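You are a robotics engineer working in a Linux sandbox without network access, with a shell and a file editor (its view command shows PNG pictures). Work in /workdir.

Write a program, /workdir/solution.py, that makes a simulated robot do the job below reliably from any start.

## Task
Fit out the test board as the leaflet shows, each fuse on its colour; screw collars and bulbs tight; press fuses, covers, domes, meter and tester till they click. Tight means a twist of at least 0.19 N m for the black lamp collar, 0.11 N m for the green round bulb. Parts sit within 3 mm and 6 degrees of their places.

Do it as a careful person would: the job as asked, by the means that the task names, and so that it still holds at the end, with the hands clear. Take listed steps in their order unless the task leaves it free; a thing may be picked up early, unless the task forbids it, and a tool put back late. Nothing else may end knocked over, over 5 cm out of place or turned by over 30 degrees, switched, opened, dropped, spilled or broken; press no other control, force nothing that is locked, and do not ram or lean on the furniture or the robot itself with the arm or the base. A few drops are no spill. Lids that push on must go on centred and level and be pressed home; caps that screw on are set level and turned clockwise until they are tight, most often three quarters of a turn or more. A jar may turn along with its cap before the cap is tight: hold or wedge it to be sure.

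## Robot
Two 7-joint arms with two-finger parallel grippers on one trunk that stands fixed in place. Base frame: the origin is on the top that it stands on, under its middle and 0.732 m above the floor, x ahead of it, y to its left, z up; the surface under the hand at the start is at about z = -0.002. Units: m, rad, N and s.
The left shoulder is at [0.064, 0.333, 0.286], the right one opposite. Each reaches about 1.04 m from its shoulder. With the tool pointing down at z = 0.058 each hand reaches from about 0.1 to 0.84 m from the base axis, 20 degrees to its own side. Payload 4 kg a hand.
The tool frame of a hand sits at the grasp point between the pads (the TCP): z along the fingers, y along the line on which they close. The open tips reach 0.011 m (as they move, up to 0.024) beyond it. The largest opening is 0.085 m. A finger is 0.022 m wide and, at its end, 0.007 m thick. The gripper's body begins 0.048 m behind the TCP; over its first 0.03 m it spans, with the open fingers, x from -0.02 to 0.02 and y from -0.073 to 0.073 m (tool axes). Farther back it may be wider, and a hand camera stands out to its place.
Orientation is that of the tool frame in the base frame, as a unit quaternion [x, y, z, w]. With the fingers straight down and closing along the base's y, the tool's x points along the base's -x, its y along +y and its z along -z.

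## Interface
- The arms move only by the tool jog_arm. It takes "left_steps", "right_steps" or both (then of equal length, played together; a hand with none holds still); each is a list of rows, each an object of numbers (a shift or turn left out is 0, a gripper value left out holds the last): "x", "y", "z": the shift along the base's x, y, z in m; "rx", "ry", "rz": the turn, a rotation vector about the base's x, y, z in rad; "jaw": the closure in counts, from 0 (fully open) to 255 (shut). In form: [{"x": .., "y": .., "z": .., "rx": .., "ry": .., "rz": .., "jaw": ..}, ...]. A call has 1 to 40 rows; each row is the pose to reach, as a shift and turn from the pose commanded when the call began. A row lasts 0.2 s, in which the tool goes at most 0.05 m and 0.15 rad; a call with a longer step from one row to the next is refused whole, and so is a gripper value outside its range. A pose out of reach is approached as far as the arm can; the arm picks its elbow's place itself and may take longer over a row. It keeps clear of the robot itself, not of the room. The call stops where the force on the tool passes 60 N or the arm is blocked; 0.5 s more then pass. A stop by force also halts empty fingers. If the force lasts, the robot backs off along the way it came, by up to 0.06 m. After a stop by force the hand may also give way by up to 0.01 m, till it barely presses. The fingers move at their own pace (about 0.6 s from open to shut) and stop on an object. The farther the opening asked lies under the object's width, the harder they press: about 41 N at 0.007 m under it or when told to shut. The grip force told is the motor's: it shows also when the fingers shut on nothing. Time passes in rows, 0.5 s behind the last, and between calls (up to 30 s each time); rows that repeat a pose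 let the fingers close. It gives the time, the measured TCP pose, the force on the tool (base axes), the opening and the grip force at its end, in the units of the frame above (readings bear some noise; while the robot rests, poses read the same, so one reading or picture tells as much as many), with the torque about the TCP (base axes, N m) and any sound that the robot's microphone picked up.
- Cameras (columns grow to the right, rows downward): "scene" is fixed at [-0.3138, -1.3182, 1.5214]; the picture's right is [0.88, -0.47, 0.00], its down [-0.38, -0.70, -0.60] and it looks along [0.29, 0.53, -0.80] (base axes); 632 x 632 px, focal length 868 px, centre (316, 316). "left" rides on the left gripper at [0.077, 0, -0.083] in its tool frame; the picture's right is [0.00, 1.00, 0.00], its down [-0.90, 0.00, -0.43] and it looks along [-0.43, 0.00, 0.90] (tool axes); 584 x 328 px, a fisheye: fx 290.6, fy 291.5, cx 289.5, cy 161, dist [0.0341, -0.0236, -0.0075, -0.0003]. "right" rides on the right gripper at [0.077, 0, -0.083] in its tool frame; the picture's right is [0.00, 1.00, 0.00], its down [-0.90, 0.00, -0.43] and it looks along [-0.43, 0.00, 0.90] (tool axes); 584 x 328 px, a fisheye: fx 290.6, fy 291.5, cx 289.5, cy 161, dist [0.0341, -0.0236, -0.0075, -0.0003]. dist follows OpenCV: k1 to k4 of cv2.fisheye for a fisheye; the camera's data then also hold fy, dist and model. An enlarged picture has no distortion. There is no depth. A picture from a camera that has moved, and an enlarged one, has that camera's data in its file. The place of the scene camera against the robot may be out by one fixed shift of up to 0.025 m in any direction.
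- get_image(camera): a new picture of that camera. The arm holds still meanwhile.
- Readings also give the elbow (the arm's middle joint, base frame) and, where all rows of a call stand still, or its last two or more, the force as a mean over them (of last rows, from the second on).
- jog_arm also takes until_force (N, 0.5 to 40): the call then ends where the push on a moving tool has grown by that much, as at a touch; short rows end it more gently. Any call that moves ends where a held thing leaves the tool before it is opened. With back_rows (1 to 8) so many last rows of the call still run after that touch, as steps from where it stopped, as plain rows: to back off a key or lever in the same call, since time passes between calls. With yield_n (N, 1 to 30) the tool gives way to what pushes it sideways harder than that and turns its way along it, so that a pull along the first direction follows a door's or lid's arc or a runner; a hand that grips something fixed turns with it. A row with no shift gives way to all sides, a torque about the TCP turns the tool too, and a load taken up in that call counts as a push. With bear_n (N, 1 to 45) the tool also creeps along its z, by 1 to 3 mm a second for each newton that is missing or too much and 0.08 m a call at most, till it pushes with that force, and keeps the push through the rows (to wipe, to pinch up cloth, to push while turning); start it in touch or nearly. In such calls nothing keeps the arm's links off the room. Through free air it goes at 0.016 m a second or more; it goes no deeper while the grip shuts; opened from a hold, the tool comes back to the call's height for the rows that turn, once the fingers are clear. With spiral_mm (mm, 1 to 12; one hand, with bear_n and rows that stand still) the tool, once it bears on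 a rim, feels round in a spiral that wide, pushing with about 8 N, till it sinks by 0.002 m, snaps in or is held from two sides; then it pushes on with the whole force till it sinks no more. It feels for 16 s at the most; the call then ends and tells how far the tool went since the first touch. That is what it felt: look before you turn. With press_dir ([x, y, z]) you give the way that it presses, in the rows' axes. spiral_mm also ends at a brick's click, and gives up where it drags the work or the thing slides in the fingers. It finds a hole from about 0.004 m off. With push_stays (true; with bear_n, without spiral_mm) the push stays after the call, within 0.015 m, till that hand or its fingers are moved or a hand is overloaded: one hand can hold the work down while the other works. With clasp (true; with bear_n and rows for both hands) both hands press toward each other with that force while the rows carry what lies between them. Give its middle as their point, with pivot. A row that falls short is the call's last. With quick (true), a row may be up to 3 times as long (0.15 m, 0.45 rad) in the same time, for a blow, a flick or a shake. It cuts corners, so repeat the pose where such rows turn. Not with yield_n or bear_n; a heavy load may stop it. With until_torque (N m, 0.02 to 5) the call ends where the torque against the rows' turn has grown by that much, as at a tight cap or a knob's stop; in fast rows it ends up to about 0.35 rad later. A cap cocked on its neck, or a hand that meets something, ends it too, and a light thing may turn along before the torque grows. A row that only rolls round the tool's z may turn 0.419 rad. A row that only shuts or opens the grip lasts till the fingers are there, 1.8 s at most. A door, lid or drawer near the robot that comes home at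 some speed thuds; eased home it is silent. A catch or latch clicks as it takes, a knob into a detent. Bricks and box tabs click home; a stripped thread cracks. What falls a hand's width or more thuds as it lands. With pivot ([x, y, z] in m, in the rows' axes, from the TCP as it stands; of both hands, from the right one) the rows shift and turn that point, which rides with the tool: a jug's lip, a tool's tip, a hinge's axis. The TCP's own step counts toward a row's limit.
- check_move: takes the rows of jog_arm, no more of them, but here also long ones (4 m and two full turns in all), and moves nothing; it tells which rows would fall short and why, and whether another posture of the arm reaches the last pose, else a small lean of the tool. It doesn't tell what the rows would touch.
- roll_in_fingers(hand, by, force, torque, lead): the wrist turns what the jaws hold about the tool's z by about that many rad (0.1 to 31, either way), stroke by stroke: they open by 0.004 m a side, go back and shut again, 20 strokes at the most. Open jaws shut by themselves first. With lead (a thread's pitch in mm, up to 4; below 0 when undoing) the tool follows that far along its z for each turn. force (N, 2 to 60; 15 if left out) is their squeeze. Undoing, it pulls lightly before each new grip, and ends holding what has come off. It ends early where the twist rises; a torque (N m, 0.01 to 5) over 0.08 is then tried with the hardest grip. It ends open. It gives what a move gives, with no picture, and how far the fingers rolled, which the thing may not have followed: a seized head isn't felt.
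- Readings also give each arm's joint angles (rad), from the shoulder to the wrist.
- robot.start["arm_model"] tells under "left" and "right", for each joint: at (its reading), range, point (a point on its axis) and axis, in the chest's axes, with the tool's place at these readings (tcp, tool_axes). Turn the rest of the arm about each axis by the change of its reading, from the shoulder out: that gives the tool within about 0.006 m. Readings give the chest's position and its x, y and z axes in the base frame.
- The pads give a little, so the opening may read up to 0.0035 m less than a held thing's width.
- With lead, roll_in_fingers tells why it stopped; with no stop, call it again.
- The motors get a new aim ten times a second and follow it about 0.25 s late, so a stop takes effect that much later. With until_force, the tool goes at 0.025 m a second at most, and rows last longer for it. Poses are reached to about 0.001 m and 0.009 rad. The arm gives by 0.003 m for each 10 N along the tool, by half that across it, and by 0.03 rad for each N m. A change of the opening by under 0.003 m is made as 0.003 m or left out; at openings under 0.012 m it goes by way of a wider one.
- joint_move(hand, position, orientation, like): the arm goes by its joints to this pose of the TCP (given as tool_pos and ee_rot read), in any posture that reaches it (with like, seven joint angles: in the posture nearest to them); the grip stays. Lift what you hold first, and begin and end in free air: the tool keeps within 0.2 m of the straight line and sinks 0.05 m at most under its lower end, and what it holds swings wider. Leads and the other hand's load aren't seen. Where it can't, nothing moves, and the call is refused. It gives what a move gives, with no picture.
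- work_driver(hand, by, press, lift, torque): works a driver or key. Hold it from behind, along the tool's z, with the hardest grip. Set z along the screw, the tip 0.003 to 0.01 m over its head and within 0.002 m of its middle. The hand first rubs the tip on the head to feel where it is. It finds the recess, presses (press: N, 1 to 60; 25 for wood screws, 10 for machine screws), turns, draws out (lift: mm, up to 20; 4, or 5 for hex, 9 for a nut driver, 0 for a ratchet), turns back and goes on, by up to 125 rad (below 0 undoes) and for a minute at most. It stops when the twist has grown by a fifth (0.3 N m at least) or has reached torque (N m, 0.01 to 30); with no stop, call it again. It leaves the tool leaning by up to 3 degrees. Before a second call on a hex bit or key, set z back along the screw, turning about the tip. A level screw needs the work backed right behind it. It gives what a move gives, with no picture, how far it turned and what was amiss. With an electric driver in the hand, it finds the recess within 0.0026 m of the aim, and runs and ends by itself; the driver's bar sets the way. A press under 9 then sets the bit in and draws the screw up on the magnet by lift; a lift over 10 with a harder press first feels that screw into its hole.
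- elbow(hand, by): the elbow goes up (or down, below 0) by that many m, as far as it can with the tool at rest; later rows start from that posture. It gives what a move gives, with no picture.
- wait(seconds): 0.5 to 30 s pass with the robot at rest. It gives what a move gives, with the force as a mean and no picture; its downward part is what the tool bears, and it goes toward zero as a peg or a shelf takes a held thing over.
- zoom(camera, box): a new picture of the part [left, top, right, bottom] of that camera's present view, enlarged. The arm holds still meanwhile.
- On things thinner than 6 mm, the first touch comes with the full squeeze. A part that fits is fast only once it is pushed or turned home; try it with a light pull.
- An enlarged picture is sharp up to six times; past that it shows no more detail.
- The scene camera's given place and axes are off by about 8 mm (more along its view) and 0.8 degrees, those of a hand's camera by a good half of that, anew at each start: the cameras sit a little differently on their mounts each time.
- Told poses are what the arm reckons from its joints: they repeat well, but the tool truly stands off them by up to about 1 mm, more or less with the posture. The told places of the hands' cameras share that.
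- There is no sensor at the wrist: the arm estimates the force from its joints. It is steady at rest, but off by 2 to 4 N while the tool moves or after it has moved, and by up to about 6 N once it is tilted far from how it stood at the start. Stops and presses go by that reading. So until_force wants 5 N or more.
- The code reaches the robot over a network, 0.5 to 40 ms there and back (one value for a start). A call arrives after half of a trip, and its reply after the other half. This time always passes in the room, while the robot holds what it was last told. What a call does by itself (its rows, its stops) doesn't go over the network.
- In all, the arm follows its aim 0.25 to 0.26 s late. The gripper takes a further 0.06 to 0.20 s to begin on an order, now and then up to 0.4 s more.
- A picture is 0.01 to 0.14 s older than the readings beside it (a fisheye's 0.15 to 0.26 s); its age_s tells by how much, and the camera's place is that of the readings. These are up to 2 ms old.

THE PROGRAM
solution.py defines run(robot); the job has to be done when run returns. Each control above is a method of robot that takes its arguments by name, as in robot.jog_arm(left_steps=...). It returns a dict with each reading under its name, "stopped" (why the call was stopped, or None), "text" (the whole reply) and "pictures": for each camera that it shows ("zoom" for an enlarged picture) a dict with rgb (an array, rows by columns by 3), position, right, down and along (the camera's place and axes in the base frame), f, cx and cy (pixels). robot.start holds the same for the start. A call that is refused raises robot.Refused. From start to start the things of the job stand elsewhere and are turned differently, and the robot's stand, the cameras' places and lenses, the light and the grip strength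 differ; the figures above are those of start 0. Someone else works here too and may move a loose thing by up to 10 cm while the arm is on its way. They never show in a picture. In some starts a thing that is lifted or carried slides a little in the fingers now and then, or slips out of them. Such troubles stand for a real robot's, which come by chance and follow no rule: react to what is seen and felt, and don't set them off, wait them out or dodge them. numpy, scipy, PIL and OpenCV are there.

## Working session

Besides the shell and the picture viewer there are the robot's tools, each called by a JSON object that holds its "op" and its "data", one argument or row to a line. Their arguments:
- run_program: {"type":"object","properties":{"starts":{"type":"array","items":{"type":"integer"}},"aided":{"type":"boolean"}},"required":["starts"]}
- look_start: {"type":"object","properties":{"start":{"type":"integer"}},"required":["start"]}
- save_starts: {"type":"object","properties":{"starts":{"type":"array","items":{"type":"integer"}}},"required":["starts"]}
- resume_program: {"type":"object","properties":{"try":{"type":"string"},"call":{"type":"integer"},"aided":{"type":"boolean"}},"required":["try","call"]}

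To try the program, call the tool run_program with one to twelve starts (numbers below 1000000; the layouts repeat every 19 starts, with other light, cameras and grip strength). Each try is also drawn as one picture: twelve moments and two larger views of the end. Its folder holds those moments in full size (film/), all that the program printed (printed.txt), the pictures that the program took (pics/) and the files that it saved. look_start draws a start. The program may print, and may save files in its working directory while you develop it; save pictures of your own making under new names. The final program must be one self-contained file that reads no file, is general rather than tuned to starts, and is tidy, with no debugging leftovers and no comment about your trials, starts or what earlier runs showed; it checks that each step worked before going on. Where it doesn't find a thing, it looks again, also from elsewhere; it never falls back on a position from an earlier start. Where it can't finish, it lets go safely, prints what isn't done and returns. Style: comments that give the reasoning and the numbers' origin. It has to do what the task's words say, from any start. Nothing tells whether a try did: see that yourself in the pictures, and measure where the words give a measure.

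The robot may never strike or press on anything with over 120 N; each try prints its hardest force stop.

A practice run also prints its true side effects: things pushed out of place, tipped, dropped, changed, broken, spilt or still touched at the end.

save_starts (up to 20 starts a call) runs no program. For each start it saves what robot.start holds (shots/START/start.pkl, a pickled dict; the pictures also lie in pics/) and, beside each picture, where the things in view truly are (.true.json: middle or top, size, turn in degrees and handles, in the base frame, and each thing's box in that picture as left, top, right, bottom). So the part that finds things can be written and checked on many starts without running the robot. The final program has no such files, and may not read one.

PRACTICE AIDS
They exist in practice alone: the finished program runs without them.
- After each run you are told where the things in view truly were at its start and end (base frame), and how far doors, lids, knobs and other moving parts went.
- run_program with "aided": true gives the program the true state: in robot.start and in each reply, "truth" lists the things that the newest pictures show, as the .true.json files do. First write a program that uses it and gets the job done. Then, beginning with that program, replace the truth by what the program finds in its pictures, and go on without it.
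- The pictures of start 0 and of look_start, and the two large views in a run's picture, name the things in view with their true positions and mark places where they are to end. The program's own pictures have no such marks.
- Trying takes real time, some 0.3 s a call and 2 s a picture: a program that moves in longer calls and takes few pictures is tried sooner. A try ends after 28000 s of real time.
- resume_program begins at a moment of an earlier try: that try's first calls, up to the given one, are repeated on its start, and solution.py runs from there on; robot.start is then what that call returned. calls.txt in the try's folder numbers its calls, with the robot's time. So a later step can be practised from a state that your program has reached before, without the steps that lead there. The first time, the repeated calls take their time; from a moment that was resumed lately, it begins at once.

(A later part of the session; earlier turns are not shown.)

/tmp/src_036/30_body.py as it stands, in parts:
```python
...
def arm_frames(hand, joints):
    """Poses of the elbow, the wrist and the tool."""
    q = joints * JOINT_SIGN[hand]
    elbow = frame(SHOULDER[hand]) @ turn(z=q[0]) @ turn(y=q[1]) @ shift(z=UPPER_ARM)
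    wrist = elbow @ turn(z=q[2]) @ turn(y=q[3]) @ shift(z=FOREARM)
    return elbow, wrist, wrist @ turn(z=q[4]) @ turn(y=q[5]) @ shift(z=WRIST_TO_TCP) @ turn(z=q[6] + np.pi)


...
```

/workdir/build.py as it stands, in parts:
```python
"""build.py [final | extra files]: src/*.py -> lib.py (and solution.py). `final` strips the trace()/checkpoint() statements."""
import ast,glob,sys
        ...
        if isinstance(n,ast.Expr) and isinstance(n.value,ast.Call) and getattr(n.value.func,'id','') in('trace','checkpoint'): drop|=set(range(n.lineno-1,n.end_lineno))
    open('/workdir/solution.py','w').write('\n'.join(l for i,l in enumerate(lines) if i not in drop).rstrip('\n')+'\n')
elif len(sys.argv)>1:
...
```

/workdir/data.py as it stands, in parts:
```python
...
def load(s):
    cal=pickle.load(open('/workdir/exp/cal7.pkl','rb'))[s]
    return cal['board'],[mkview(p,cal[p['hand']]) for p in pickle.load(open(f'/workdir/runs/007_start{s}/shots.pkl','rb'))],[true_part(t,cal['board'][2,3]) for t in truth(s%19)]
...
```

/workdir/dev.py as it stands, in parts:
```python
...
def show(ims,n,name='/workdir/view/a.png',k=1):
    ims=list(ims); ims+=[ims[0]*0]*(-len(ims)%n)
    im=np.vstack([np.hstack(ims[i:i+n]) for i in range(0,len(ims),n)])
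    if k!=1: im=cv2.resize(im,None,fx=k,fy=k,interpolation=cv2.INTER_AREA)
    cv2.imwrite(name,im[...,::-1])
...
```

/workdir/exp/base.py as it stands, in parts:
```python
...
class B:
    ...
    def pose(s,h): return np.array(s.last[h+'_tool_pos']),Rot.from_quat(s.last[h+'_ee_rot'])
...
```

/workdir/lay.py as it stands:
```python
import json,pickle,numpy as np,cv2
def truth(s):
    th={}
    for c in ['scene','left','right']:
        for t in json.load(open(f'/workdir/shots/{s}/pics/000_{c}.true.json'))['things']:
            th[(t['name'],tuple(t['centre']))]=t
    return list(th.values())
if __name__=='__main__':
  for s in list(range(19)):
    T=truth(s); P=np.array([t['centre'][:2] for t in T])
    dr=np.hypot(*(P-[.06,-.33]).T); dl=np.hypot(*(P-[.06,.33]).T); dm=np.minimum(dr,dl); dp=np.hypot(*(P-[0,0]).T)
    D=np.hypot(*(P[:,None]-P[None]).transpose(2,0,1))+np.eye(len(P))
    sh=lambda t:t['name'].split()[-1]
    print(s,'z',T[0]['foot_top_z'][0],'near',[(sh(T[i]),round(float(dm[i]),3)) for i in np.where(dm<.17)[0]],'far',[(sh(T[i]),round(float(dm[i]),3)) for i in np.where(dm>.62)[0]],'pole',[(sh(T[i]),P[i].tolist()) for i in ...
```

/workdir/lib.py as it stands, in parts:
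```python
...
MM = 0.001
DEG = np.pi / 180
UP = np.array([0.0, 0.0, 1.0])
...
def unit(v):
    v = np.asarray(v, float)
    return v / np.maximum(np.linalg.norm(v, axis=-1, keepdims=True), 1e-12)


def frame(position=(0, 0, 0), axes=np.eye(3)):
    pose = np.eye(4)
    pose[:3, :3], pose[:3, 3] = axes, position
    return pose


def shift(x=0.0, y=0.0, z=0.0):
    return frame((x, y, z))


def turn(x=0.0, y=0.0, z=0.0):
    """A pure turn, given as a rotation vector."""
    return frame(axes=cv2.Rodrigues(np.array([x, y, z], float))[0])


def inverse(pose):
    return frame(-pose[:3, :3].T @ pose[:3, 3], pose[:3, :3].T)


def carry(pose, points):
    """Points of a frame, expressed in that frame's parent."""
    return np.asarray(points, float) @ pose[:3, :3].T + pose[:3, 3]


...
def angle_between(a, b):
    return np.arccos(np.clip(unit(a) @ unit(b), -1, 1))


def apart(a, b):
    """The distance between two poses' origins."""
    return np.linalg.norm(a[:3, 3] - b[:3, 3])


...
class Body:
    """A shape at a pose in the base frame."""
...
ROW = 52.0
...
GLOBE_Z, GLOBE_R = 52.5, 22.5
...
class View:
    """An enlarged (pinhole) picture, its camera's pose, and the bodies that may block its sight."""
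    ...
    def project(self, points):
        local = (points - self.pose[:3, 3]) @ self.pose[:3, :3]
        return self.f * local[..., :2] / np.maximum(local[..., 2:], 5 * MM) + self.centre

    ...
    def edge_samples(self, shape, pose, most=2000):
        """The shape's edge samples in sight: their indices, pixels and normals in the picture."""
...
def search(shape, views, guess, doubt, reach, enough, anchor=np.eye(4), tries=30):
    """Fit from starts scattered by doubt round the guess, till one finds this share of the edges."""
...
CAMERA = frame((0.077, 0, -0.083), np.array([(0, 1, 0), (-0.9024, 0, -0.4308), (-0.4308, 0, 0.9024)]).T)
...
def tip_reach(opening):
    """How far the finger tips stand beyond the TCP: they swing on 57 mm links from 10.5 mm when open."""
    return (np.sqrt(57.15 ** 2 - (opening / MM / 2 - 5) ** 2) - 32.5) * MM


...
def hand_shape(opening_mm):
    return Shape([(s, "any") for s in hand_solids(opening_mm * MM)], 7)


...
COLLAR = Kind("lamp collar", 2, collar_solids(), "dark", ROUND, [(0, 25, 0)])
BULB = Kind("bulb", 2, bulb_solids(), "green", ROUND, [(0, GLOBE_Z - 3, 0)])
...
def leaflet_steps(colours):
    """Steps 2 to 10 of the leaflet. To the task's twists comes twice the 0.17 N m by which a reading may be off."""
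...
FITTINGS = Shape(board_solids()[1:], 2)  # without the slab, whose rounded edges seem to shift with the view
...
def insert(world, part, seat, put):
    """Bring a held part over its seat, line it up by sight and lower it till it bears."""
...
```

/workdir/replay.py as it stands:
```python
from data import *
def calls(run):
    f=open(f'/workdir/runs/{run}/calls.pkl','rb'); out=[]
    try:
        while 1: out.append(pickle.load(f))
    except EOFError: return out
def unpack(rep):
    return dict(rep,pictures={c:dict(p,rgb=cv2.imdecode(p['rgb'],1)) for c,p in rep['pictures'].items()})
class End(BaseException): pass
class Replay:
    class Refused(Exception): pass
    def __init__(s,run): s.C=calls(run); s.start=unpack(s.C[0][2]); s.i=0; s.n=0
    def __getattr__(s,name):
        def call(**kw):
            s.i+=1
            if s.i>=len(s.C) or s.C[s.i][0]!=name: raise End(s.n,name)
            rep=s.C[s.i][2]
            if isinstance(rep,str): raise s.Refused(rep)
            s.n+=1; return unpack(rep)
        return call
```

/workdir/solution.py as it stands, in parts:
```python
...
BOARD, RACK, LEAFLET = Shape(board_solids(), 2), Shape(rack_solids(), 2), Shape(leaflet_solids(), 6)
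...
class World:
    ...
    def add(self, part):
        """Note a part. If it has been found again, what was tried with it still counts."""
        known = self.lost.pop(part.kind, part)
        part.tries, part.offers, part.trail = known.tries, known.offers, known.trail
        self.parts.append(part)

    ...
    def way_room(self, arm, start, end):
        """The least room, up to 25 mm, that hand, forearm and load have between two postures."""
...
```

```bash
cd /workdir && sed -n 1,60p data.py | cut -c1-220; cat > /tmp/b228b.py <<'E'
import sys; sys.path.insert(0,'/workdir')
from replay import *
import json
np.set_printoptions(precision=1,suppress=True)
ims=[]
def boardpose(red,blue,z):
    y=unit(np.array(red)-np.array(blue)); yaw=np.arctan2(y[1],y[0])-np.pi/2
    return frame((*red,z))@turn(z=yaw)@shift(ROW*MM,-.150,-.0369)
for run,B,nums in (('037_start228',boardpose((.216,-.203),(.220,-.491),.028),[596,598,604,618,627,663,665,674,688,690]),('037_start229',boardpose((.348,.224),(.294,-.059),.033),[462,464,477,483,485])):
  for n in nums:
    p=json.load(open(f'runs/{run}/pics/{n}_zoom.json')); p['rgb']=cv2.imread(f'runs/{run}/pics/{n}_zoom.png')[...,::-1].copy()
    v=View(p); tool=v.pose@inverse(CAMERA)
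    v.blockers=[Body(hand_shape(44),tool)]
    g=carry(tool,[0,0,tip_reach(.045)-.008-.002])
    guess=frame(g-GLOBE_Z*MM*UP); anc=shift(z=GLOBE_Z*MM)
    a,sa=search(BULB.shape,[v],guess,(.005,.005,.005,.001,.001,.001),5*MM,.95,anc,tries=20)
    b,sb=search(BULB.shape,[v],a,(.003,.003,.003,.08,.08,.001),3*MM,.95,anc,tries=40)
    seats=[s for st in leaflet_steps(['blue','yellow','red'])[:-1] for s in st]
    seat=min(seats[-2:],key=lambda s:apart(B@s.pose,b))
    P=B
    for it in range(2):
        v.blockers=[Body(hand_shape(44),tool),Body(BULB.shape,b)]+[Body(s.kind.shape,P@s.pose) for s in seats]
        P,sp=search(FITTINGS,[v],P,(.005,.005,.003,.01,.01,.01),4*MM,.75,seat.pose,tries=25)
    v.blockers=v.blockers[:2]
    C,sc=search(COLLAR.shape,[v],P@seat.pose,(.002,.002,.0005,.01,.01,.001),3*MM,.85,tries=10)
    print(run,n,'board %.2f collar %.2f'%(sp,sc),'tip-seat (tool axes, level)',((b-P@seat.pose)[:3,3]*(1,1,0))@tool[:3,:3]*1e3,'h %.0f'%((b-P@seat.pose)[2,3]*1e3-4),'collar-seat',(C-P@seat.pose)[:3,3]*1e3)
    im=v.rgb.copy()
    for sh,ps,c in((BULB.shape,b,(255,0,0)),(COLLAR.shape,C,(255,255,0))):
        v.blockers=v.blockers[:1] if sh is BULB.shape else [Body(hand_shape(44),tool),Body(BULB.shape,b)]
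        for q in v.edge_samples(sh,ps)[1][::2]: cv2.circle(im,tuple(int(round(x)) for x in q),0,c,-1)
    c=v.project(carry(b,[0,0,.02])).astype(int); x,y=np.clip(c-150,0,len(im)-300)
    im=im[y:y+300,x:x+300].copy(); cv2.putText(im,str(n),(3,18),0,.6,(255,0,255),2); ims.append(im)
show(ims,5,k=1.25)
E
python3 /tmp/b228b.py
```

```text
"""offline data: calibrated survey views with true parts"""
from dev import *
from lay import truth
import re
NAMES={'fuse cover':COVER,'tumbler':SWITCH,'dome':DOME,'meter':METER,'tester':TESTER,'holder':HOLDER,'collar':COLLAR,'blue cart':FUSES['blue'],'red cart':FUSES['red'],'yellow cart':FUSES['yellow']}
def true_part(t,bench):
    k=[k for n,k in NAMES.items() if n in t['name']][0]
    Q=frame(t['centre'])@turn(z=(t['yaw']+90)*DEG)@turn(y=-t['tilt']*DEG)@frame(-(k.shape.low+k.shape.high)/2)
    Q[2,3]+=bench-carry(Q,k.shape.outline)[:,2].min(); return Part(k,Q)
STAND=Body(stand_shape(),np.eye(4))
def mkview(p,m=np.eye(4)):
    o='left' if p['hand']=='right' else 'right'
    v=View(p,m,[Body(hand_shape(85),toolpose(p)),STAND,Body(hand_shape(85),arm_frames(o,np.array(p['qs'][o]))[2])]+links('left',np.array(p['qs']['left']))+links('right',np.array(p['qs']['right']))); v.p=p; return v
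STARTS=[96,97,99,100,101,102,104,105,106]
def load(s):
    cal=pickle.load(open('/workdir/exp/cal7.pkl','rb'))[s]
    return cal['board'],[mkview(p,cal[p['hand']]) for p in pickle.load(open(f'/workdir/runs/007_start{s}/shots.pkl','rb'))],[true_part(t,cal['board'][2,3]) for t in truth(s%19)]
if __name__=='__main__':
  out={}
  for s in STARTS:
    d=f'runs/007_start{s}'; S=pickle.load(open(d+'/shots.pkl','rb'))
    l=open(d+'/log.txt').readline(); n=[float(x) for x in re.findall(r'-?\d+\.?\d*',l)][2:]
    P0=shift(*n[:3])@turn(z=n[3]*DEG); out[s]={}
    for h in HANDS:
        V=[mkview(p) for p in S if p['hand']==h and p['tag']=='board']
        F=[search(BOARD,[v],P0,[.01]*3+[.02]*3,.008,.7) for v in V]; C=[inverse(v.told)@f[0] for v,f in zip(V,F)]; pad=[]; v=V[-1]; T=toolpose(v.p)
        def res(x):
            P=nudged(P0,x[6:12])
            r=[step_between(P,nudged(u.told,x[:6])@c)/np.r_[.0004,.0004,.0008,.003,.003,.001] for u,c in zip(V,C)]
            r+=[step_between(T,nudged(v.told,x[:6])@p)[:3]/.0002 for p in pad]
            return np.concatenate(r+[P[2,:2]/.001,x[:6]/np.r_[[.005]*3,[.01]*3]])
        x0=least_squares(res,np.zeros(12),x_scale=.001).x
        v.pose=nudged(v.told,x0[:6]); v.blockers=[]; Tp,sp=search(PADS,[v],T,[.003]*6,.003,.75,CAMERA); pad.append(inverse(v.pose)@Tp)
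        x=least_squares(res,x0,x_scale=.001).x; P=nudged(P0,x[6:])
        print(s,h[0],[round(f[1],2) for f in F],'pad %.2f'%sp,'mount',x[:6]*1e3,'d',(x0-x)[:3]*1e3,'board',P[:3,3]*1e3,'%.2f'%(heading(P)/DEG),'res %.1f'%abs(res(x)).max())
        out[s][h]=nudged(np.eye(4),x[:6]); out[s]['board']=frame(P[:3,3])@turn(z=heading(P))
  pickle.dump(out,open('exp/cal7.pkl','wb'))
037_start228 596 board 0.70 collar 0.74 tip-seat (tool axes, level) [-1.6  2.3 -0.3] h 71 collar-seat [-0.  -0.1 -0.1]
037_start228 598 board 0.68 collar 0.73 tip-seat (tool axes, level) [ 1.9 -2.   0.3] h 30 collar-seat [-0.1 -0.  -0.2]
037_start228 604 board 0.68 collar 0.75 tip-seat (tool axes, level) [-1.5  0.2 -0.2] h 31 collar-seat [-0.  -0.1 -0.3]
037_start228 618 board 0.58 collar 0.73 tip-seat (tool axes, level) [ 1.  -2.6  0.2] h 30 collar-seat [-0.1  0.  -0.3]
037_start228 627 board 0.63 collar 0.69 tip-seat (tool axes, level) [4.3 2.5 0.7] h 31 collar-seat [-0.1 -0.  -0.3]
037_start228 663 board 0.76 collar 0.65 tip-seat (tool axes, level) [ 1.2 -0.3  2.4] h 69 collar-seat [ 0.1  0.  -0.3]
037_start228 665 board 0.80 collar 0.74 tip-seat (tool axes, level) [-3.1 -3.4 -5.4] h 40 collar-seat [ 0.1  0.  -0.1]
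037_start228 674 board 0.81 collar 0.79 tip-seat (tool axes, level) [-3.7 -1.  -6.3] h 39 collar-seat [ 0.1  0.1 -0.1]
037_start228 688 board 0.60 collar 0.78 tip-seat (tool axes, level) [0.5 0.1 0.8] h 69 collar-seat [ 0.1  0.  -0.4]
037_start228 690 board 0.48 collar 0.54 tip-seat (tool axes, level) [ 0.6 -2.1  1. ] h 20 collar-seat [ 1.9 -0.9 -0.1]
037_start229 462 board 0.81 collar 0.79 tip-seat (tool axes, level) [ 3.5 -0.1  6.9] h 69 collar-seat [ 0.   0.  -0.1]
037_start229 464 board 0.83 collar 0.76 tip-seat (tool axes, level) [0.1 0.  0.2] h 30 collar-seat [-0.  0. -0.]
037_start229 477 board 0.84 collar 0.73 tip-seat (tool axes, level) [-0.7 -0.9 -1.1] h 31 collar-seat [-0.1  0.  -0. ]
037_start229 483 board 0.78 collar 0.78 tip-seat (tool axes, level) [ 0.2 -0.3  0.3] h 70 collar-seat [ 0.1  0.  -0. ]
037_start229 485 board 0.78 collar 0.77 tip-seat (tool axes, level) [-0.3  0.1 -0.5] h 31 collar-seat [0.1 0.  0. ]
```

View /workdir/view/a.png

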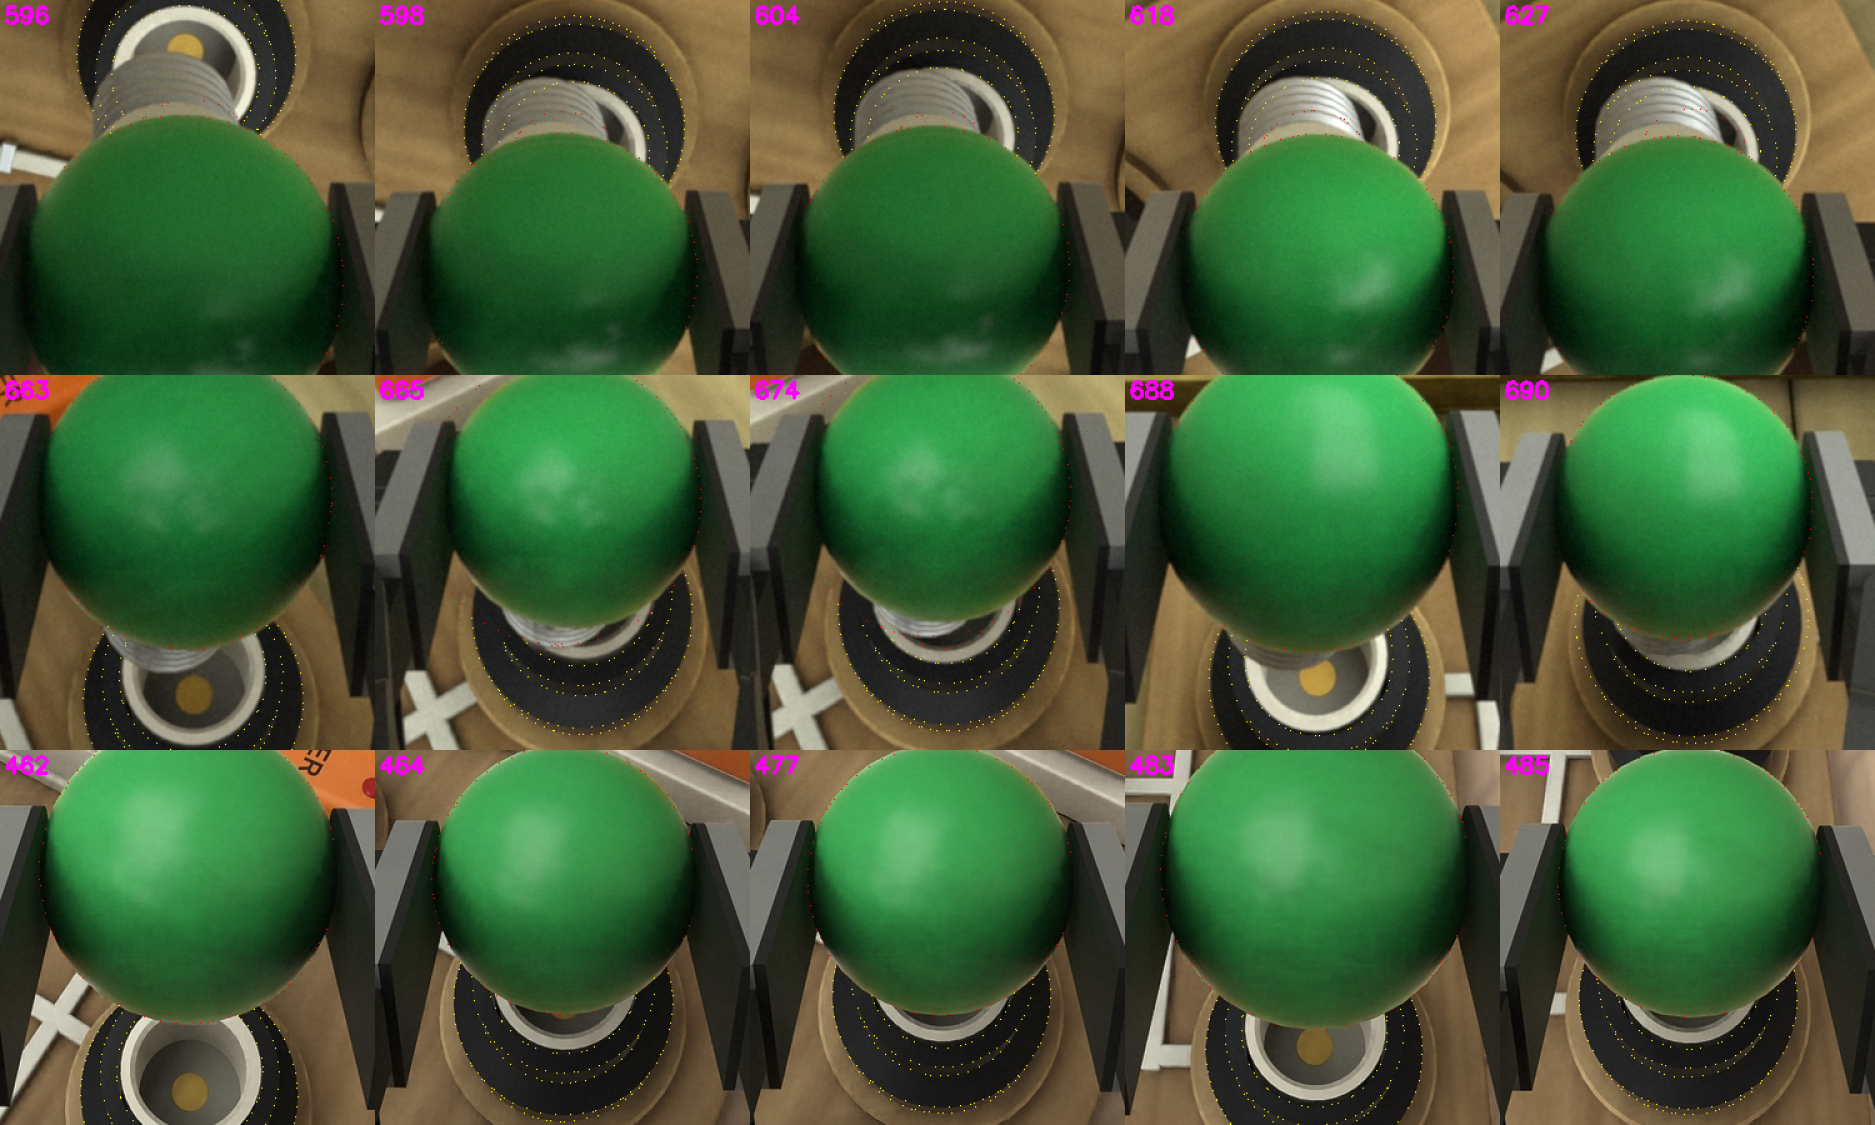

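```bash
cd /workdir && grep -c "bulb does not go in" runs/03[0-7]*/printed.txt | grep -v ":0"; ls -d runs/03[0-7]* | wc -l; grep -n "trace(" src/85_job.py src/80_handling.py; grep -n -i "bulb" runs/036_start224/log.txt | cut -c1-200 | head -50
```

```text
runs/032_start172/printed.txt:1
runs/032_start180/printed.txt:1
runs/033_start174/printed.txt:2
runs/036_start224/printed.txt:1
runs/037_start228/printed.txt:3
runs/037_start229/printed.txt:2
63
src/85_job.py:15:    trace("  board", round(support, 2), ((pose - world.board.pose) @ seat.pose)[:3, 3] * 1e3)
src/85_job.py:38:            trace("  lowered", off * 1e3)
src/85_job.py:116:    trace("  inspect", round(support, 2), off * 1e3)
src/85_job.py:159:    trace("==", part.kind.name, take.arm.hand, "lean", round(angle_between(put.hold.pose[:3, 2], -UP) / DEG), "cost",
src/85_job.py:205:                trace("NOTE lost", part.kind.name, arm.pose[:3, 3] * 1e3)
src/85_job.py:226:            trace("SETBACK", setback)
src/85_job.py:264:        trace("NOTE giving up", setback)
src/80_handling.py:97:        trace("  settle", round(support, 2), part.middle * 1e3)
src/80_handling.py:144:    trace("  in hand", round(support, 2), step_between(part.pose @ part.hold.pose, part.arm.pose) * 1e3)
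42:hunt 0 [ 96. 399.   0.] ['blue fuse', 'yellow fuse', 'red fuse', 'fuse cover', 'switch', 'switch dome', 'meter', 'tester', 'lamp holder', 'lamp collar', 'bulb']
72:hunt 1 [-160. -373.    0.] ['red fuse', 'fuse cover', 'switch', 'switch dome', 'meter', 'tester', 'lamp holder', 'lamp collar', 'bulb']
80:  identify 0 bulb 0.89 [ 223.16 -890.79   11.17]
81:FOUND bulb [ 230.59 -898.19   12.14] 77 False
83:  identify 0 bulb 0.71 [ 100.07 -664.41   11.17]
84:FOUND bulb [  96.57 -656.14   12.14] 77 False
657:== bulb right lean 36 cost 2.22 1.95 to [ 52. -52.]
678:NOTE lost bulb [ 213.7 -883.1   95. ]
679:hunt 0 [ -36. -529.    0.] ['bulb']
684:  identify 0 bulb 0.8 [ 212.23 -883.5    11.17]
687:FOUND bulb [ 221.11 -887.9    12.03] 77 False
688:== bulb right lean 63 cost 0.76 3.39 to [ 52. -52.]
759:== bulb right lean 63 cost 0.94 3.31 to [  52. -138.]
809:SETBACK the bulb does not go in
813:== bulb right lean 61 cost 0 0.83 to None
827:  identify 0 bulb 0.84 [  53.56 -764.43   11.17]
830:FOUND bulb [  56.82 -755.95   11.68] 77 False
832:== bulb right lean 63 cost 0.75 3.31 to [  52. -138.]
```

```bash
cd /workdir && cat > /tmp/bstat.py <<'E'
import sys; sys.path.insert(0,'/workdir')
from replay import *
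import glob,os
rows=[]
for d in sorted(glob.glob('runs/03[2-6]*')):
    run=d[5:]
    if not os.path.exists(d+'/calls.pkl'): continue
    C=[c for c in calls(run) if not isinstance(c[2],str)]
    cur=None; n=0
    for l in open(d+'/log.txt'):
        if m:=re.match(r'\s+#(\d+)',l): n=int(m[1])
        if l.startswith('=='):
            cur=dict(run=run,hand=[],low=[],n=n) if l.startswith('== bulb') and 'None' not in l else None
            if cur: rows.append(cur); cur['lean']=int(l.split()[4])
        elif cur and l.startswith('  in hand'):
            x=[float(v) for v in re.findall(r'-?\d+\.?\d*',l)]
            if not cur['hand']:
                p=C[n][2]['pictures']['zoom']; cur['view']=angle_between(p['along'],-UP)/DEG; cur['n']=n
            cur['hand'].append(x)
        elif cur and l.startswith('  lowered'): cur['low'].append([float(v) for v in re.findall(r'-?\d+\.?\d*',l)][2])
rows=[r for r in rows if r['low']]
pickle.dump(rows,open('/tmp/bstat.pkl','wb'))
for name,sel in (('view<30',lambda r:r['view']<30),('30-55',lambda r:30<=r['view']<55),('>55',lambda r:r['view']>=55)):
    R=[r for r in rows if sel(r)]; print(name,len(R),'first try',sum(r['low'][0]<11 for r in R),'never',sum(r['low'][-1]>=11 for r in R))
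for r in sorted(rows,key=lambda r:r['view']):
    if r['view']<55 or len(r['low'])>1: print(r['run'],r['n'],'lean',r['lean'],'view %.0f'%r['view'],'sup',[h[0] for h in r['hand']][:3],'ry',[round(h[5]/17.45,1) for h in r['hand']],'low',[round(z) for z in r['low']])
E
python3 /tmp/bstat.py
```

```text
view<30 26 first try 22 never 2
30-55 54 first try 47 never 3
>55 19 first try 17 never 0
036_start215 440 lean 27 view 1 sup [0.87, 0.86, 0.9] ry [0.2, 0.8, 1.0] low [18, 7]
032_start177 465 lean 27 view 1 sup [0.96, 0.97] ry [0.2, 0.3] low [7]
036_start213 504 lean 27 view 2 sup [0.91, 0.88] ry [1.4, 2.1] low [7]
034_start205 398 lean 36 view 10 sup [0.92, 0.93] ry [-0.4, -0.8] low [6]
032_start175 565 lean 36 view 11 sup [0.87, 0.88] ry [-0.0, -0.2] low [7]
032_start180 481 lean 44 view 18 sup [0.93, 0.92, 0.94] ry [-1.8, -2.1, -2.1] low [19, 7]
032_start176 447 lean 45 view 19 sup [0.94, 0.94] ry [-0.6, -1.1] low [7]
032_start180 463 lean 45 view 19 sup [0.93, 0.95, 0.93] ry [-1.5, -1.4, -1.8, -1.3, -1.4] low [20, 21, 20, 20]
032_start177 498 lean 45 view 19 sup [0.9, 0.93] ry [-1.2, -1.8] low [1]
036_start215 475 lean 45 view 20 sup [0.92, 0.87] ry [-0.1, -0.5] low [6]
032_start180 535 lean 54 view 28 sup [0.96, 0.96] ry [-0.1, 0.3] low [6]
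034_start203 393 lean 54 view 28 sup [0.94, 0.93] ry [1.6, 2.5] low [7]
036_start222 433 lean 54 view 28 sup [0.92, 0.94] ry [0.0, 0.1] low [7]
036_start220 522 lean 54 view 28 sup [0.88, 0.89] ry [-0.6, -0.5] low [6]
034_start207 451 lean 54 view 28 sup [0.93, 0.89] ry [2.5, 3.6] low [8]
033_start155 508 lean 54 view 28 sup [0.95, 0.93] ry [0.4, 1.1] low [7]
036_start216 415 lean 54 view 28 sup [0.9, 0.93] ry [0.2, 0.3] low [7]
032_start182 515 lean 54 view 29 sup [0.95, 0.94] ry [0.0, 0.1] low [7]
033_start187 432 lean 54 view 29 sup [0.93, 0.89] ry [1.2, 2.5] low [6]
034_start206 436 lean 54 view 29 sup [0.95, 0.94] ry [1.4, 2.2] low [6]
033_start184 397 lean 54 view 29 sup [0.92, 0.92] ry [-0.1, 0.1] low [7]
033_start193 491 lean 54 view 29 sup [0.95, 0.95] ry [1.2, 2.1] low [8]
034_start201 505 lean 54 view 29 sup [0.94, 0.96] ry [-0.8, -1.0] low [7]
033_start174 587 lean 54 view 29 sup [0.93, 0.94] ry [1.5, 2.4] low [8]
033_start174 493 lean 54 view 29 sup [0.97, 0.98, 0.97] ry [0.4, 1.4, 1.7, 2.2, 2.3, 2.3] low [25, 24, 24, 24, 24]
034_start212 488 lean 54 view 29 sup [0.91, 0.94] ry [0.4, 0.9] low [8]
033_start174 514 lean 56 view 31 sup [0.94, 0.94, 0.94] ry [3.0, 3.3, 4.0, 4.6, 4.4, 4.2] low [23, 23, 23, 23, 23]
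036_start214 428 lean 9 view 34 sup [0.89, 0.94] ry [-1.6, -1.5] low [7]
036_start218 450 lean 63 view 37 sup [0.91, 0.93] ry [1.0, 1.9] low [7]
032_start172 566 lean 63 view 37 sup [0.93, 0.93] ry [1.7, 1.7] low [7]
034_start208 476 lean 63 view 37 sup [0.93, 0.92] ry [1.3, 6.1] low [6]
032_start181 562 lean 63 view 37 sup [0.87, 0.93] ry [-0.3, 4.6] low [7]
032_start181 512 lean 63 view 37 sup [0.96, 0.95] ry [-1.2, 3.0] low [7]
032_start182 456 lean 63 view 37 sup [0.93, 0.94] ry [1.1, 1.9] low [6]
033_start200 490 lean 63 view 37 sup [0.84, 0.86, 0.85] ry [0.6, 0.7, 0.6, 0.3, 0.4] low [19, 19, 18, 7]
034_start202 540 lean 63 view 37 sup [0.88, 0.89] ry [-0.3, 0.1] low [1]
034_start206 471 lean 63 view 37 sup [0.9, 0.94] ry [-1.1, -1.1] low [6]
036_start213 442 lean 63 view 37 sup [0.93, 0.93] ry [1.6, 1.8] low [6]
036_start214 479 lean 63 view 37 sup [0.82, 0.86] ry [0.7, 0.5] low [6]
036_start221 499 lean 63 view 37 sup [0.95, 0.95] ry [0.9, 1.8] low [6]
033_start200 549 lean 63 view 37 sup [0.86, 0.86] ry [1.4, 1.2] low [7]
036_start217 569 lean 63 view 37 sup [0.93, 0.93] ry [-0.8, -0.5] low [7]
036_start224 520 lean 63 view 37 sup [0.93, 0.92] ry [-1.4, 2.2] low [7]
036_start218 500 lean 63 view 37 sup [0.92, 0.94] ry [1.9, 2.4] low [6]
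033_start189 441 lean 63 view 38 sup [0.88, 0.84] ry [1.8, 1.9] low [6]
032_start172 649 lean 63 view 38 sup [0.81, 0.86] ry [1.0, 1.7] low [7]
032_start179 508 lean 63 view 38 sup [0.9, 0.9] ry [1.2, 1.6] low [7]
036_start222 466 lean 63 view 38 sup [0.89, 0.91] ry [1.7, 1.9] low [8]
033_start174 622 lean 63 view 38 sup [0.88, 0.88] ry [1.0, 1.8] low [6]
032_start176 507 lean 63 view 38 sup [0.9, 0.93] ry [-2.1, 2.6] low [6]
036_start224 431 lean 63 view 38 sup [0.9, 0.93, 0.92] ry [-0.9, -1.8, -2.3, -2.1, -2.3, -2.2] low [19, 19, 19, 18, 7]
036_start219 621 lean 63 view 38 sup [0.83, 0.86] ry [0.8, 1.0] low [6]
034_start210 427 lean 63 view 38 sup [0.93, 0.87] ry [0.7, 1.0] low [7]
034_start201 445 lean 63 view 38 sup [0.93, 0.93] ry [1.3, 1.9] low [6]
032_start171 559 lean 63 view 38 sup [0.9, 0.91] ry [1.2, 1.2] low [7]
034_start210 468 lean 63 view 38 sup [0.92, 0.87] ry [1.5, 1.7] low [6]
036_start219 562 lean 63 view 38 sup [0.9, 0.88, 0.85] ry [0.3, 0.1, -0.3, -0.3, -0.3] low [18, 19, 18, 7]
033_start172 479 lean 63 view 38 sup [0.84, 0.86] ry [1.2, 0.6] low [7]
032_start178 464 lean 63 view 38 sup [0.89, 0.9] ry [-1.1, -1.3] low [7]
032_start173 457 lean 63 view 38 sup [0.9, 0.92] ry [0.6, 2.1] low [7]
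034_start203 427 lean 63 view 38 sup [0.9, 0.92] ry [2.0, 2.1] low [6]
036_start224 475 lean 63 view 38 sup [0.93, 0.93, 0.91] ry [-1.2, -1.1, -1.3, -1.9, -1.7, -1.9] low [21, 20, 20, 19, 19]
033_start172 430 lean 63 view 38 sup [0.95, 0.91, 0.91] ry [-0.9, -1.1, -1.1, -1.3, -1.1] low [19, 19, 19, 1]
033_start187 467 lean 63 view 38 sup [0.89, 0.88] ry [-0.2, -0.6] low [7]
033_start184 431 lean 63 view 38 sup [0.83, 0.9] ry [1.6, 2.3] low [6]
033_start186 473 lean 63 view 38 sup [0.87, 0.88] ry [1.9, 1.7] low [6]
035_start209 44 lean 63 view 38 sup [0.84, 0.82] ry [-1.0, -0.8] low [6]
032_start178 514 lean 63 view 38 sup [0.87, 0.9] ry [2.2, 6.6] low [7]
033_start183 520 lean 63 view 38 sup [0.89, 0.89] ry [1.6, 1.8] low [7]
036_start216 463 lean 63 view 38 sup [0.9, 0.91] ry [-1.4, -2.1] low [7]
032_start172 606 lean 63 view 38 sup [0.85, 0.88, 0.83] ry [0.1, 0.3, 0.6, 0.6, 0.4] low [20, 21, 21, 21]
034_start205 431 lean 63 view 38 sup [0.9, 0.86] ry [0.9, 0.9] low [7]
032_start175 505 lean 63 view 38 sup [0.89, 0.87] ry [-1.0, -0.6] low [7]
034_start211 455 lean 63 view 38 sup [0.94, 0.95] ry [1.1, 2.2] low [6]
035_start209 76 lean 63 view 38 sup [0.82, 0.83] ry [0.3, 0.6] low [7]
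036_start220 460 lean 63 view 38 sup [0.87, 0.89] ry [1.3, 2.1] low [6]
032_start171 526 lean 27 view 52 sup [0.89, 0.93] ry [0.9, 0.4] low [6]
034_start207 513 lean 27 view 52 sup [0.77, 0.82] ry [-1.0, -1.0] low [7]
033_start188 468 lean 27 view 52 sup [0.86, 0.87] ry [-0.8, -1.7] low [6]
033_start186 442 lean 27 view 53 sup [0.86, 0.86] ry [-1.1, -1.4] low [6]
034_start211 514 lean 45 view 70 sup [0.89, 0.86, 0.87] ry [-2.2, -1.0, -1.5] low [20, 7]
036_start223 426 lean 54 view 79 sup [0.77, 0.8, 0.8] ry [3.5, 0.8, 1.3] low [20, 7]
```

```bash
cd /workdir && cmp solution.py /tmp/solution_037.py && python3 - <<'E'
import ast,re,collections,io,tokenize
s=open('solution.py').read(); t=ast.parse(s)
names=collections.Counter(tok.string for tok in tokenize.generate_tokens(io.StringIO(s).readline) if tok.type==tokenize.NAME)
defs=set()
for n in ast.walk(t):
    if isinstance(n,(ast.FunctionDef,ast.ClassDef)): defs.add(n.name)
    if isinstance(n,ast.Name) and isinstance(n.ctx,ast.Store): defs.add(n.id)
    if isinstance(n,ast.Attribute) and isinstance(n.ctx,ast.Store): defs.add(n.attr)
    if isinstance(n,ast.alias): defs.add(n.asname or n.name)
print('once only:',[d for d in defs if names[d]==1])
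for f in ast.walk(t):
    if isinstance(f,ast.FunctionDef):
        st={n.id for n in ast.walk(f) if isinstance(n,ast.Name) and isinstance(n.ctx,ast.Store)}|{a.arg for a in f.args.args}
        ld={n.id for n in ast.walk(f) if isinstance(n,ast.Name) and isinstance(n.ctx,ast.Load)}
        if st-ld-{'_','self'}: print(f.name,st-ld)
print([ (i+1,len(l)) for i,l in enumerate(s.split('\n')) if len(l)>120])
print('triple blanks',len(re.findall(r'\n\n\n\n',s)),'trailing',len(re.findall(r' +\n',s)))
E
grep -n -i "trial\|earlier\|start [0-9]\|starts\b\|debug\|todo\|practice\|truth\|\bruns\b" solution.py; grep -n "print(" solution.py
```

```text
once only: []
way_room {'elbow'}
[(127, 122), (1087, 123), (1210, 122), (1728, 121)]
triple blanks 1 trailing 0
533:    """Fit from starts scattered by doubt round the guess, till one finds this share of the edges."""
942:        self.swivels = itertools.cycle((0, 0, 0, 1.5, -1.5, 0.7, -0.7))  # so that no search repeats an earlier one
1866:            print(f"Trying again: {setback}")
1901:        print(f"Giving up: {setback}")
1904:    print(f"Not done: {', '.join(undone)}" if undone else "The board is fitted out.")
```

```bash
cd /workdir && sed -n '/^class Setback/,/^ROUND = /p' solution.py
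```

```text
class Setback(Exception):
    """A step did not go as planned; the message says how."""


def expect_free(reply):
    if reply["stopped"]:
        raise Setback(f"a move was cut short: {reply['stopped']}")


TOUCH = 8.0  # N; clear of the 2 to 6 N by which the force reading is off
MOST_BEAR = 45  # N; the most that bear_n takes
GIVE = 0.3 * MM  # how far the arm gives for each newton along the tool


class Arm:
    def __init__(self, robot, hand):
        self.robot, self.hand = robot, hand
        self.lens = robot.start["pictures"][hand]
        self.mount_error = np.eye(4)  # the camera's true pose in its told frame
        # Parked, it stands high and out to its own side, where the other arm never goes.
        side = np.sign(SHOULDER[hand][1])
        self.park_pose = frame(SHOULDER[hand] + (0, 0.37 * side, 0.12)) @ pointing(-side * np.pi / 2)
        self.park_joints = posture(hand, self.park_pose)[0]
        self.clicked = False  # whether a catch was heard to take, and not to let go again
        self.note(robot.start)

    def note(self, reply):
        def reading(name):
            return np.array(reply[f"{self.hand}_{name}"], float)

        self.pose = self.aim = frame(reading("tool_pos"), Rotation.from_quat(reading("ee_rot")).as_matrix())
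        self.joints, self.opening = reading("joint angles"), float(reading("grip_width"))
        for sound in re.findall("snap|click|pop", reply.get("heard") or ""):
            self.clicked = sound != "pop"
        return reply

    def note_aim(self, aim):
        """Rows count from the commanded pose, off which the tool stands by a random half millimetre."""
        if np.all(np.abs(step_between(aim, self.pose)) < [2.5 * MM] * 3 + [0.02] * 3):
            self.aim = aim

    @property
    def parked(self):
        return np.abs(self.joints - self.park_joints).max() < 0.5 and apart(self.pose, self.park_pose) < 0.02

    def bodies(self):
        return [Body(hand_shape(round(self.opening / MM)), self.pose), *links(self.hand, self.joints)]

    def jog(self, poses, opening=None, **options):
        rows, start = [], self.aim
        for pose in poses:
            spin = Rotation.from_matrix(pose[:3, :3] @ start[:3, :3].T).as_rotvec()
            step = np.r_[pose[:3, 3] - start[:3, 3], spin].round(5)
            rows.append(dict(zip(("x", "y", "z", "rx", "ry", "rz"), step.tolist())))
            if opening is not None:
                rows[-1]["jaw"] = round(255 * float(np.clip(1 - opening / FULLY_OPEN, 0, 1)))
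        reply = self.note(self.robot.jog_arm(**{f"{self.hand}_steps": rows}, **options))
        aim, way = poses[-1], step_between(start, poses[-1])
        if reply["stopped"]:  # then the commanded pose lies on the way, as far along as the tool got
            aim = nudged(start, way * (step_between(start, self.pose)[:3] @ way[:3]) / (way[:3] @ way[:3] + 1e-9))
        if "bear_n" in options:  # then it lies under the tool by what the arm gives
            aim = raised(aim, self.pose[2, 3] - aim[2, 3] - GIVE * options["bear_n"])
        self.note_aim(aim)
        return reply

    def rows_to(self, goal, speed):
        """Poses along a straight way. The last is repeated, as the arm lags and a picture is older still."""
        step = step_between(self.aim, goal)
        rows = int(max(np.linalg.norm(step[:3]) / (0.2 * speed), np.linalg.norm(step[3:]) / 0.12)) + 1
        return [nudged(self.aim, step * part) for part in (*np.linspace(0, 1, min(rows, 38) + 1)[1:], 1, 1)]

    def line(self, goal):
        expect_free(self.jog(self.rows_to(goal, 0.12)))

    def creep(self, goal):
        """Go slowly toward a pose. Tells whether a touch stopped the hand."""
        return bool(self.jog(self.rows_to(goal, 0.025), until_force=TOUCH)["stopped"])

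    def bear_down(self, force):
        self.jog([self.aim] * 10, bear_n=min(force, MOST_BEAR), press_dir=(0, 0, -1))
        if force > MOST_BEAR and not self.clicked:  # the arm's spring gives the rest
            self.jog(self.rows_to(raised(self.aim, (MOST_BEAR - force) * GIVE), 0.004))

    def fingers(self, opening):
        self.jog([self.aim] * 2, opening)

    def roll(self, torque):
        """Screw down what stands between the fingers, by a turn more than a collar's two turns of 2 mm each.

        Tells whether it took this torque.
        """
        reply = self.robot.roll_in_fingers(hand=self.hand, by=20, force=20, torque=torque, lead=2)
        return "torque" in (self.note(reply)["stopped"] or "")

    def swing(self, joints, pose=None, halvings=3):
        """Go by the joints to a posture. joint_move declines some long swings with a load, which are cut up."""
        pose = arm_frames(self.hand, joints)[2] if pose is None else pose
        try:
            expect_free(self.note(self.robot.joint_move(
                hand=self.hand, position=pose[:3, 3].tolist(), like=joints.tolist(),
                orientation=Rotation.from_matrix(pose[:3, :3]).as_quat().tolist())))
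            self.note_aim(pose)
        except self.robot.Refused:
            if halvings:
                self.swing((self.joints + joints) / 2, None, halvings - 1)
                self.swing(joints, pose, halvings - 1)
            else:
                self.line(pose)

    def picture(self, target, radius):
        """An enlarged picture of what lies within about this radius of a point."""
        x, y, depth = carry(inverse(self.pose @ CAMERA @ self.mount_error), target)
        slopes = np.array([(x - radius, y), (x + radius, y)]) / max(depth, 0.05)
        size = np.linalg.norm(slopes, axis=1, keepdims=True)
        ends = self.lens["f"] * np.arctan(size) * slopes / size + (self.lens["cx"], self.lens["cy"])  # a fisheye
        rows, columns = self.lens["rgb"].shape[:2]
        # The picture is the square round the box, so a flat box sets its middle and width. A box that has to
        # be moved into the frame grows by as much.
        row = np.clip(ends[:, 1].mean(), 6, rows - 6)
        left, right = ends[:, 0] + np.array([-1, 1]) * abs(row - ends[:, 1].mean())
        left = np.clip(left, 0, columns - 40)
        box = [left, row - 5, np.clip(right, left + 40, columns), row + 5]
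        return self.robot.zoom(camera=self.hand, box=[int(side) for side in box])["pictures"]["zoom"]


# ----------------------------------------------------------------------------
# The kinds of part, how each can be held, and where it belongs
# ----------------------------------------------------------------------------

ROUND = 24  # a round part is tried at every 15 degrees
```

```bash
cd /workdir && cat runs/03[3-6]*/log.txt | grep roll_in | sed -E 's/.* w [0-9.]+ [0-9.]+ //' | sed -E 's/[0-9]+\.[0-9]+/N/g' | sort | uniq -c | sort -rn | cut -c1-400; grep -h roll_in runs/036_start213/log.txt | cut -c1-420; for n in 127 1087 1210 1728; do sed -n ${n}p solution.py; done; grep -n "def way_room" -A22 solution.py; python3 - <<'E'
s=open('/workdir/solution.py').read(); i=s.index('\n\n\n\n'); print(repr(s[i-200:i+200]))
E
```

```text
     74 fingers rolled: N | strokes: 6 | stopped: the twist at the wrist rose to the torque asked for
     61 fingers rolled: N | strokes: 5 | stopped: the twist at the wrist rose to the torque asked for
      9 fingers rolled: N | strokes: 7 | stopped: the twist at the wrist rose to the torque asked for
  #405 775.6 roll_in_fingers r {'by': 20, 'force': 20, 'torque': 0.54, 'lead': 2} [ 400.6 -183.8   59.3] F [0.6, -0.8, -1.8] Tz 0.03 w 64.9 0.0 fingers rolled: 12.758 | strokes: 6 | stopped: the twist at the wrist rose to the torque asked for
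  #423 869.1 roll_in_fingers r {'by': 20, 'force': 20, 'torque': 0.54, 'lead': 2} [ 420.5 -266.7   58.8] F [0.8, -0.4, -1.7] Tz -0.14 w 64.5 0.1 fingers rolled: 12.322 | strokes: 7 | stopped: the twist at the wrist rose to the torque asked for
  #458 975.1 roll_in_fingers r {'by': 20, 'force': 20, 'torque': 0.45999999999999996, 'lead': 2} [ 400.6 -183.5   85.9] F [-0.8, -0.2, -2.4] Tz -0.15 w 64.9 0.1 fingers rolled: 9.617 | strokes: 5 | stopped: the twist at the wrist rose to the torque asked for
  #518 1129.2 roll_in_fingers l {'by': 20, 'force': 20, 'torque': 0.45999999999999996, 'lead': 2} [ 420.3 -267.5   86. ] F [0.1, -0.5, 0.9] Tz 0.0 w 65.1 0.1 fingers rolled: 9.407 | strokes: 6 | stopped: the twist at the wrist rose to the torque asked for
        """solids: (points, colour) pairs. A flat set of points is a mark or a hole's mouth, at z = 0 on the underside."""
            return all(q is not None for q in way) and all(self.way_room(arm, *leg) >= needed for leg in zip(way, way[1:]))
                pose, support = search(BOARD, [view], guess, (0.01, 0.01, 0.01, 0.015, 0.015, 0.03), 6 * MM, 0.6, tries=3)
    """A thread takes a part only at its start, past which a crooked one sinks: lift it till it holds, or set it anew."""
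1063:    def way_room(self, arm, start, end):
1064-        """The least room, up to 25 mm, that hand, forearm and load have between two postures."""
1065-        load, others, room = self.load(arm), self.other(arm).bodies(), 25 * MM
1066-        riding = np.vstack(hand_points(round(arm.opening / MM)))[::3]
1067-        if load:
1068-            riding = np.vstack([riding, carry(load.in_hand, load.shape.spot[::10])])
1069-        steps = np.linspace(start, end, int(np.abs(end - start).max() / 0.05) + 2)
1070-        for joints in np.vstack([steps[k::4] for k in range(4)]):  # a blocked way shows early in coarse steps
1071-            elbow, wrist, tool = arm_frames(arm.hand, joints)
1072-            points = np.vstack([carry(tool, riding), carry(wrist @ shift(z=-FOREARM), LINKS[1].spot)])
1073-            room = min(self.room(points, room, load, others), points[:, 2].min() - self.bench - TALLEST)
1074-            if room <= 0:
1075-                break
1076-        return room
1077-
1078-    def route(self, arm, goal):
1079-        """A clear way to a posture, as the postures to pass: straight, or else higher, or else by detours."""
1080-        start = arm.joints
1081-        needed = max(0.7 * min(self.way_room(arm, q, q) for q in (start, goal)), 1 * MM)
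1082-
1083-        def above(joints, height):
1084-            return posture(arm.hand, raised(arm_frames(arm.hand, joints)[2], height), joints)[0]
1085-
'ck((x - 58, x), span(y, 56), (0, 150)),\n                   lathe([(48, 0), (48, 170)], x, y, 16), lathe([(48, 170), (64, 230), (64, 340)], x, y, 16)]\n    return Shape([(s, "any") for s in solids], 10)\n\n\n\n# ----------------------------------------------------------------------------\n# One arm with its fingers and camera\n# ----------------------------------------------------------------------------\n'
```

```bash
cd /workdir && python3 - <<'E'
import glob
def rep(a,b):
    fs=[f for f in glob.glob('src/*.py') if a in open(f).read()]; assert len(fs)==1,(a,fs)
    s=open(fs[0]).read(); assert s.count(a)==1; open(fs[0],'w').write(s.replace(a,b))
rep('''"""solids: (points, colour) pairs. A flat set of points is a mark or a hole's mouth, at z = 0 on the underside."""''',
    '''"""solids: (points, colour) pairs. A flat one is a mark or a hole's mouth; at z = 0 it faces downward."""''')
rep('''            return all(q is not None for q in way) and all(self.way_room(arm, *leg) >= needed for leg in zip(way, way[1:]))''',
    '''            return (all(q is not None for q in way)
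                    and all(self.way_room(arm, *leg) >= needed for leg in zip(way, way[1:])))''')
rep('''search(BOARD, [view], guess, (0.01, 0.01, 0.01, 0.015, 0.015, 0.03), 6 * MM, 0.6, tries=3)''',
    '''search(BOARD, [view], guess, (0.01, 0.01, 0.01, 0.015, 0.015, 0.03),
                                       6 * MM, 0.6, tries=3)''')
rep('''past which a crooked one sinks: lift it till it holds, or set it anew."""''','''past which a crooked one sinks: lift till it holds, or set anew."""''')
rep('''            elbow, wrist, tool = arm_frames(arm.hand, joints)
            points = np.vstack([carry(tool, riding)''','''            _, wrist, tool = arm_frames(arm.hand, joints)
            points = np.vstack([carry(tool, riding)''')
s=open('src/30_body.py').read(); open('src/30_body.py','w').write(s.rstrip('\n')+'\n')
E
python3 build.py final && diff solution.py /tmp/solution_037.py; python3 -c "import solution"; awk 'length>120' solution.py; grep -n "One arm with its fingers" -B5 solution.py; cp solution.py /tmp/solution_038.py
```

```text
127c127
<         """solids: (points, colour) pairs. A flat one is a mark or a hole's mouth; at z = 0 it faces downward."""
---
>         """solids: (points, colour) pairs. A flat set of points is a mark or a hole's mouth, at z = 0 on the underside."""
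666a667
> 
1070c1071
<             _, wrist, tool = arm_frames(arm.hand, joints)
---
>             elbow, wrist, tool = arm_frames(arm.hand, joints)
1086,1087c1087
<             return (all(q is not None for q in way)
<                     and all(self.way_room(arm, *leg) >= needed for leg in zip(way, way[1:])))
---
>             return all(q is not None for q in way) and all(self.way_room(arm, *leg) >= needed for leg in zip(way, way[1:]))
1210,1211c1210
<                 pose, support = search(BOARD, [view], guess, (0.01, 0.01, 0.01, 0.015, 0.015, 0.03),
<                                        6 * MM, 0.6, tries=3)
---
>                 pose, support = search(BOARD, [view], guess, (0.01, 0.01, 0.01, 0.015, 0.015, 0.03), 6 * MM, 0.6, tries=3)
1729c1728
<     """A thread takes a part only at its start, past which a crooked one sinks: lift till it holds, or set anew."""
---
>     """A thread takes a part only at its start, past which a crooked one sinks: lift it till it holds, or set it anew."""
663-                   lathe([(48, 0), (48, 170)], x, y, 16), lathe([(48, 170), (64, 230), (64, 340)], x, y, 16)]
664-    return Shape([(s, "any") for s in solids], 10)
665-
666-
667-# ----------------------------------------------------------------------------
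668:# One arm with its fingers and camera
```

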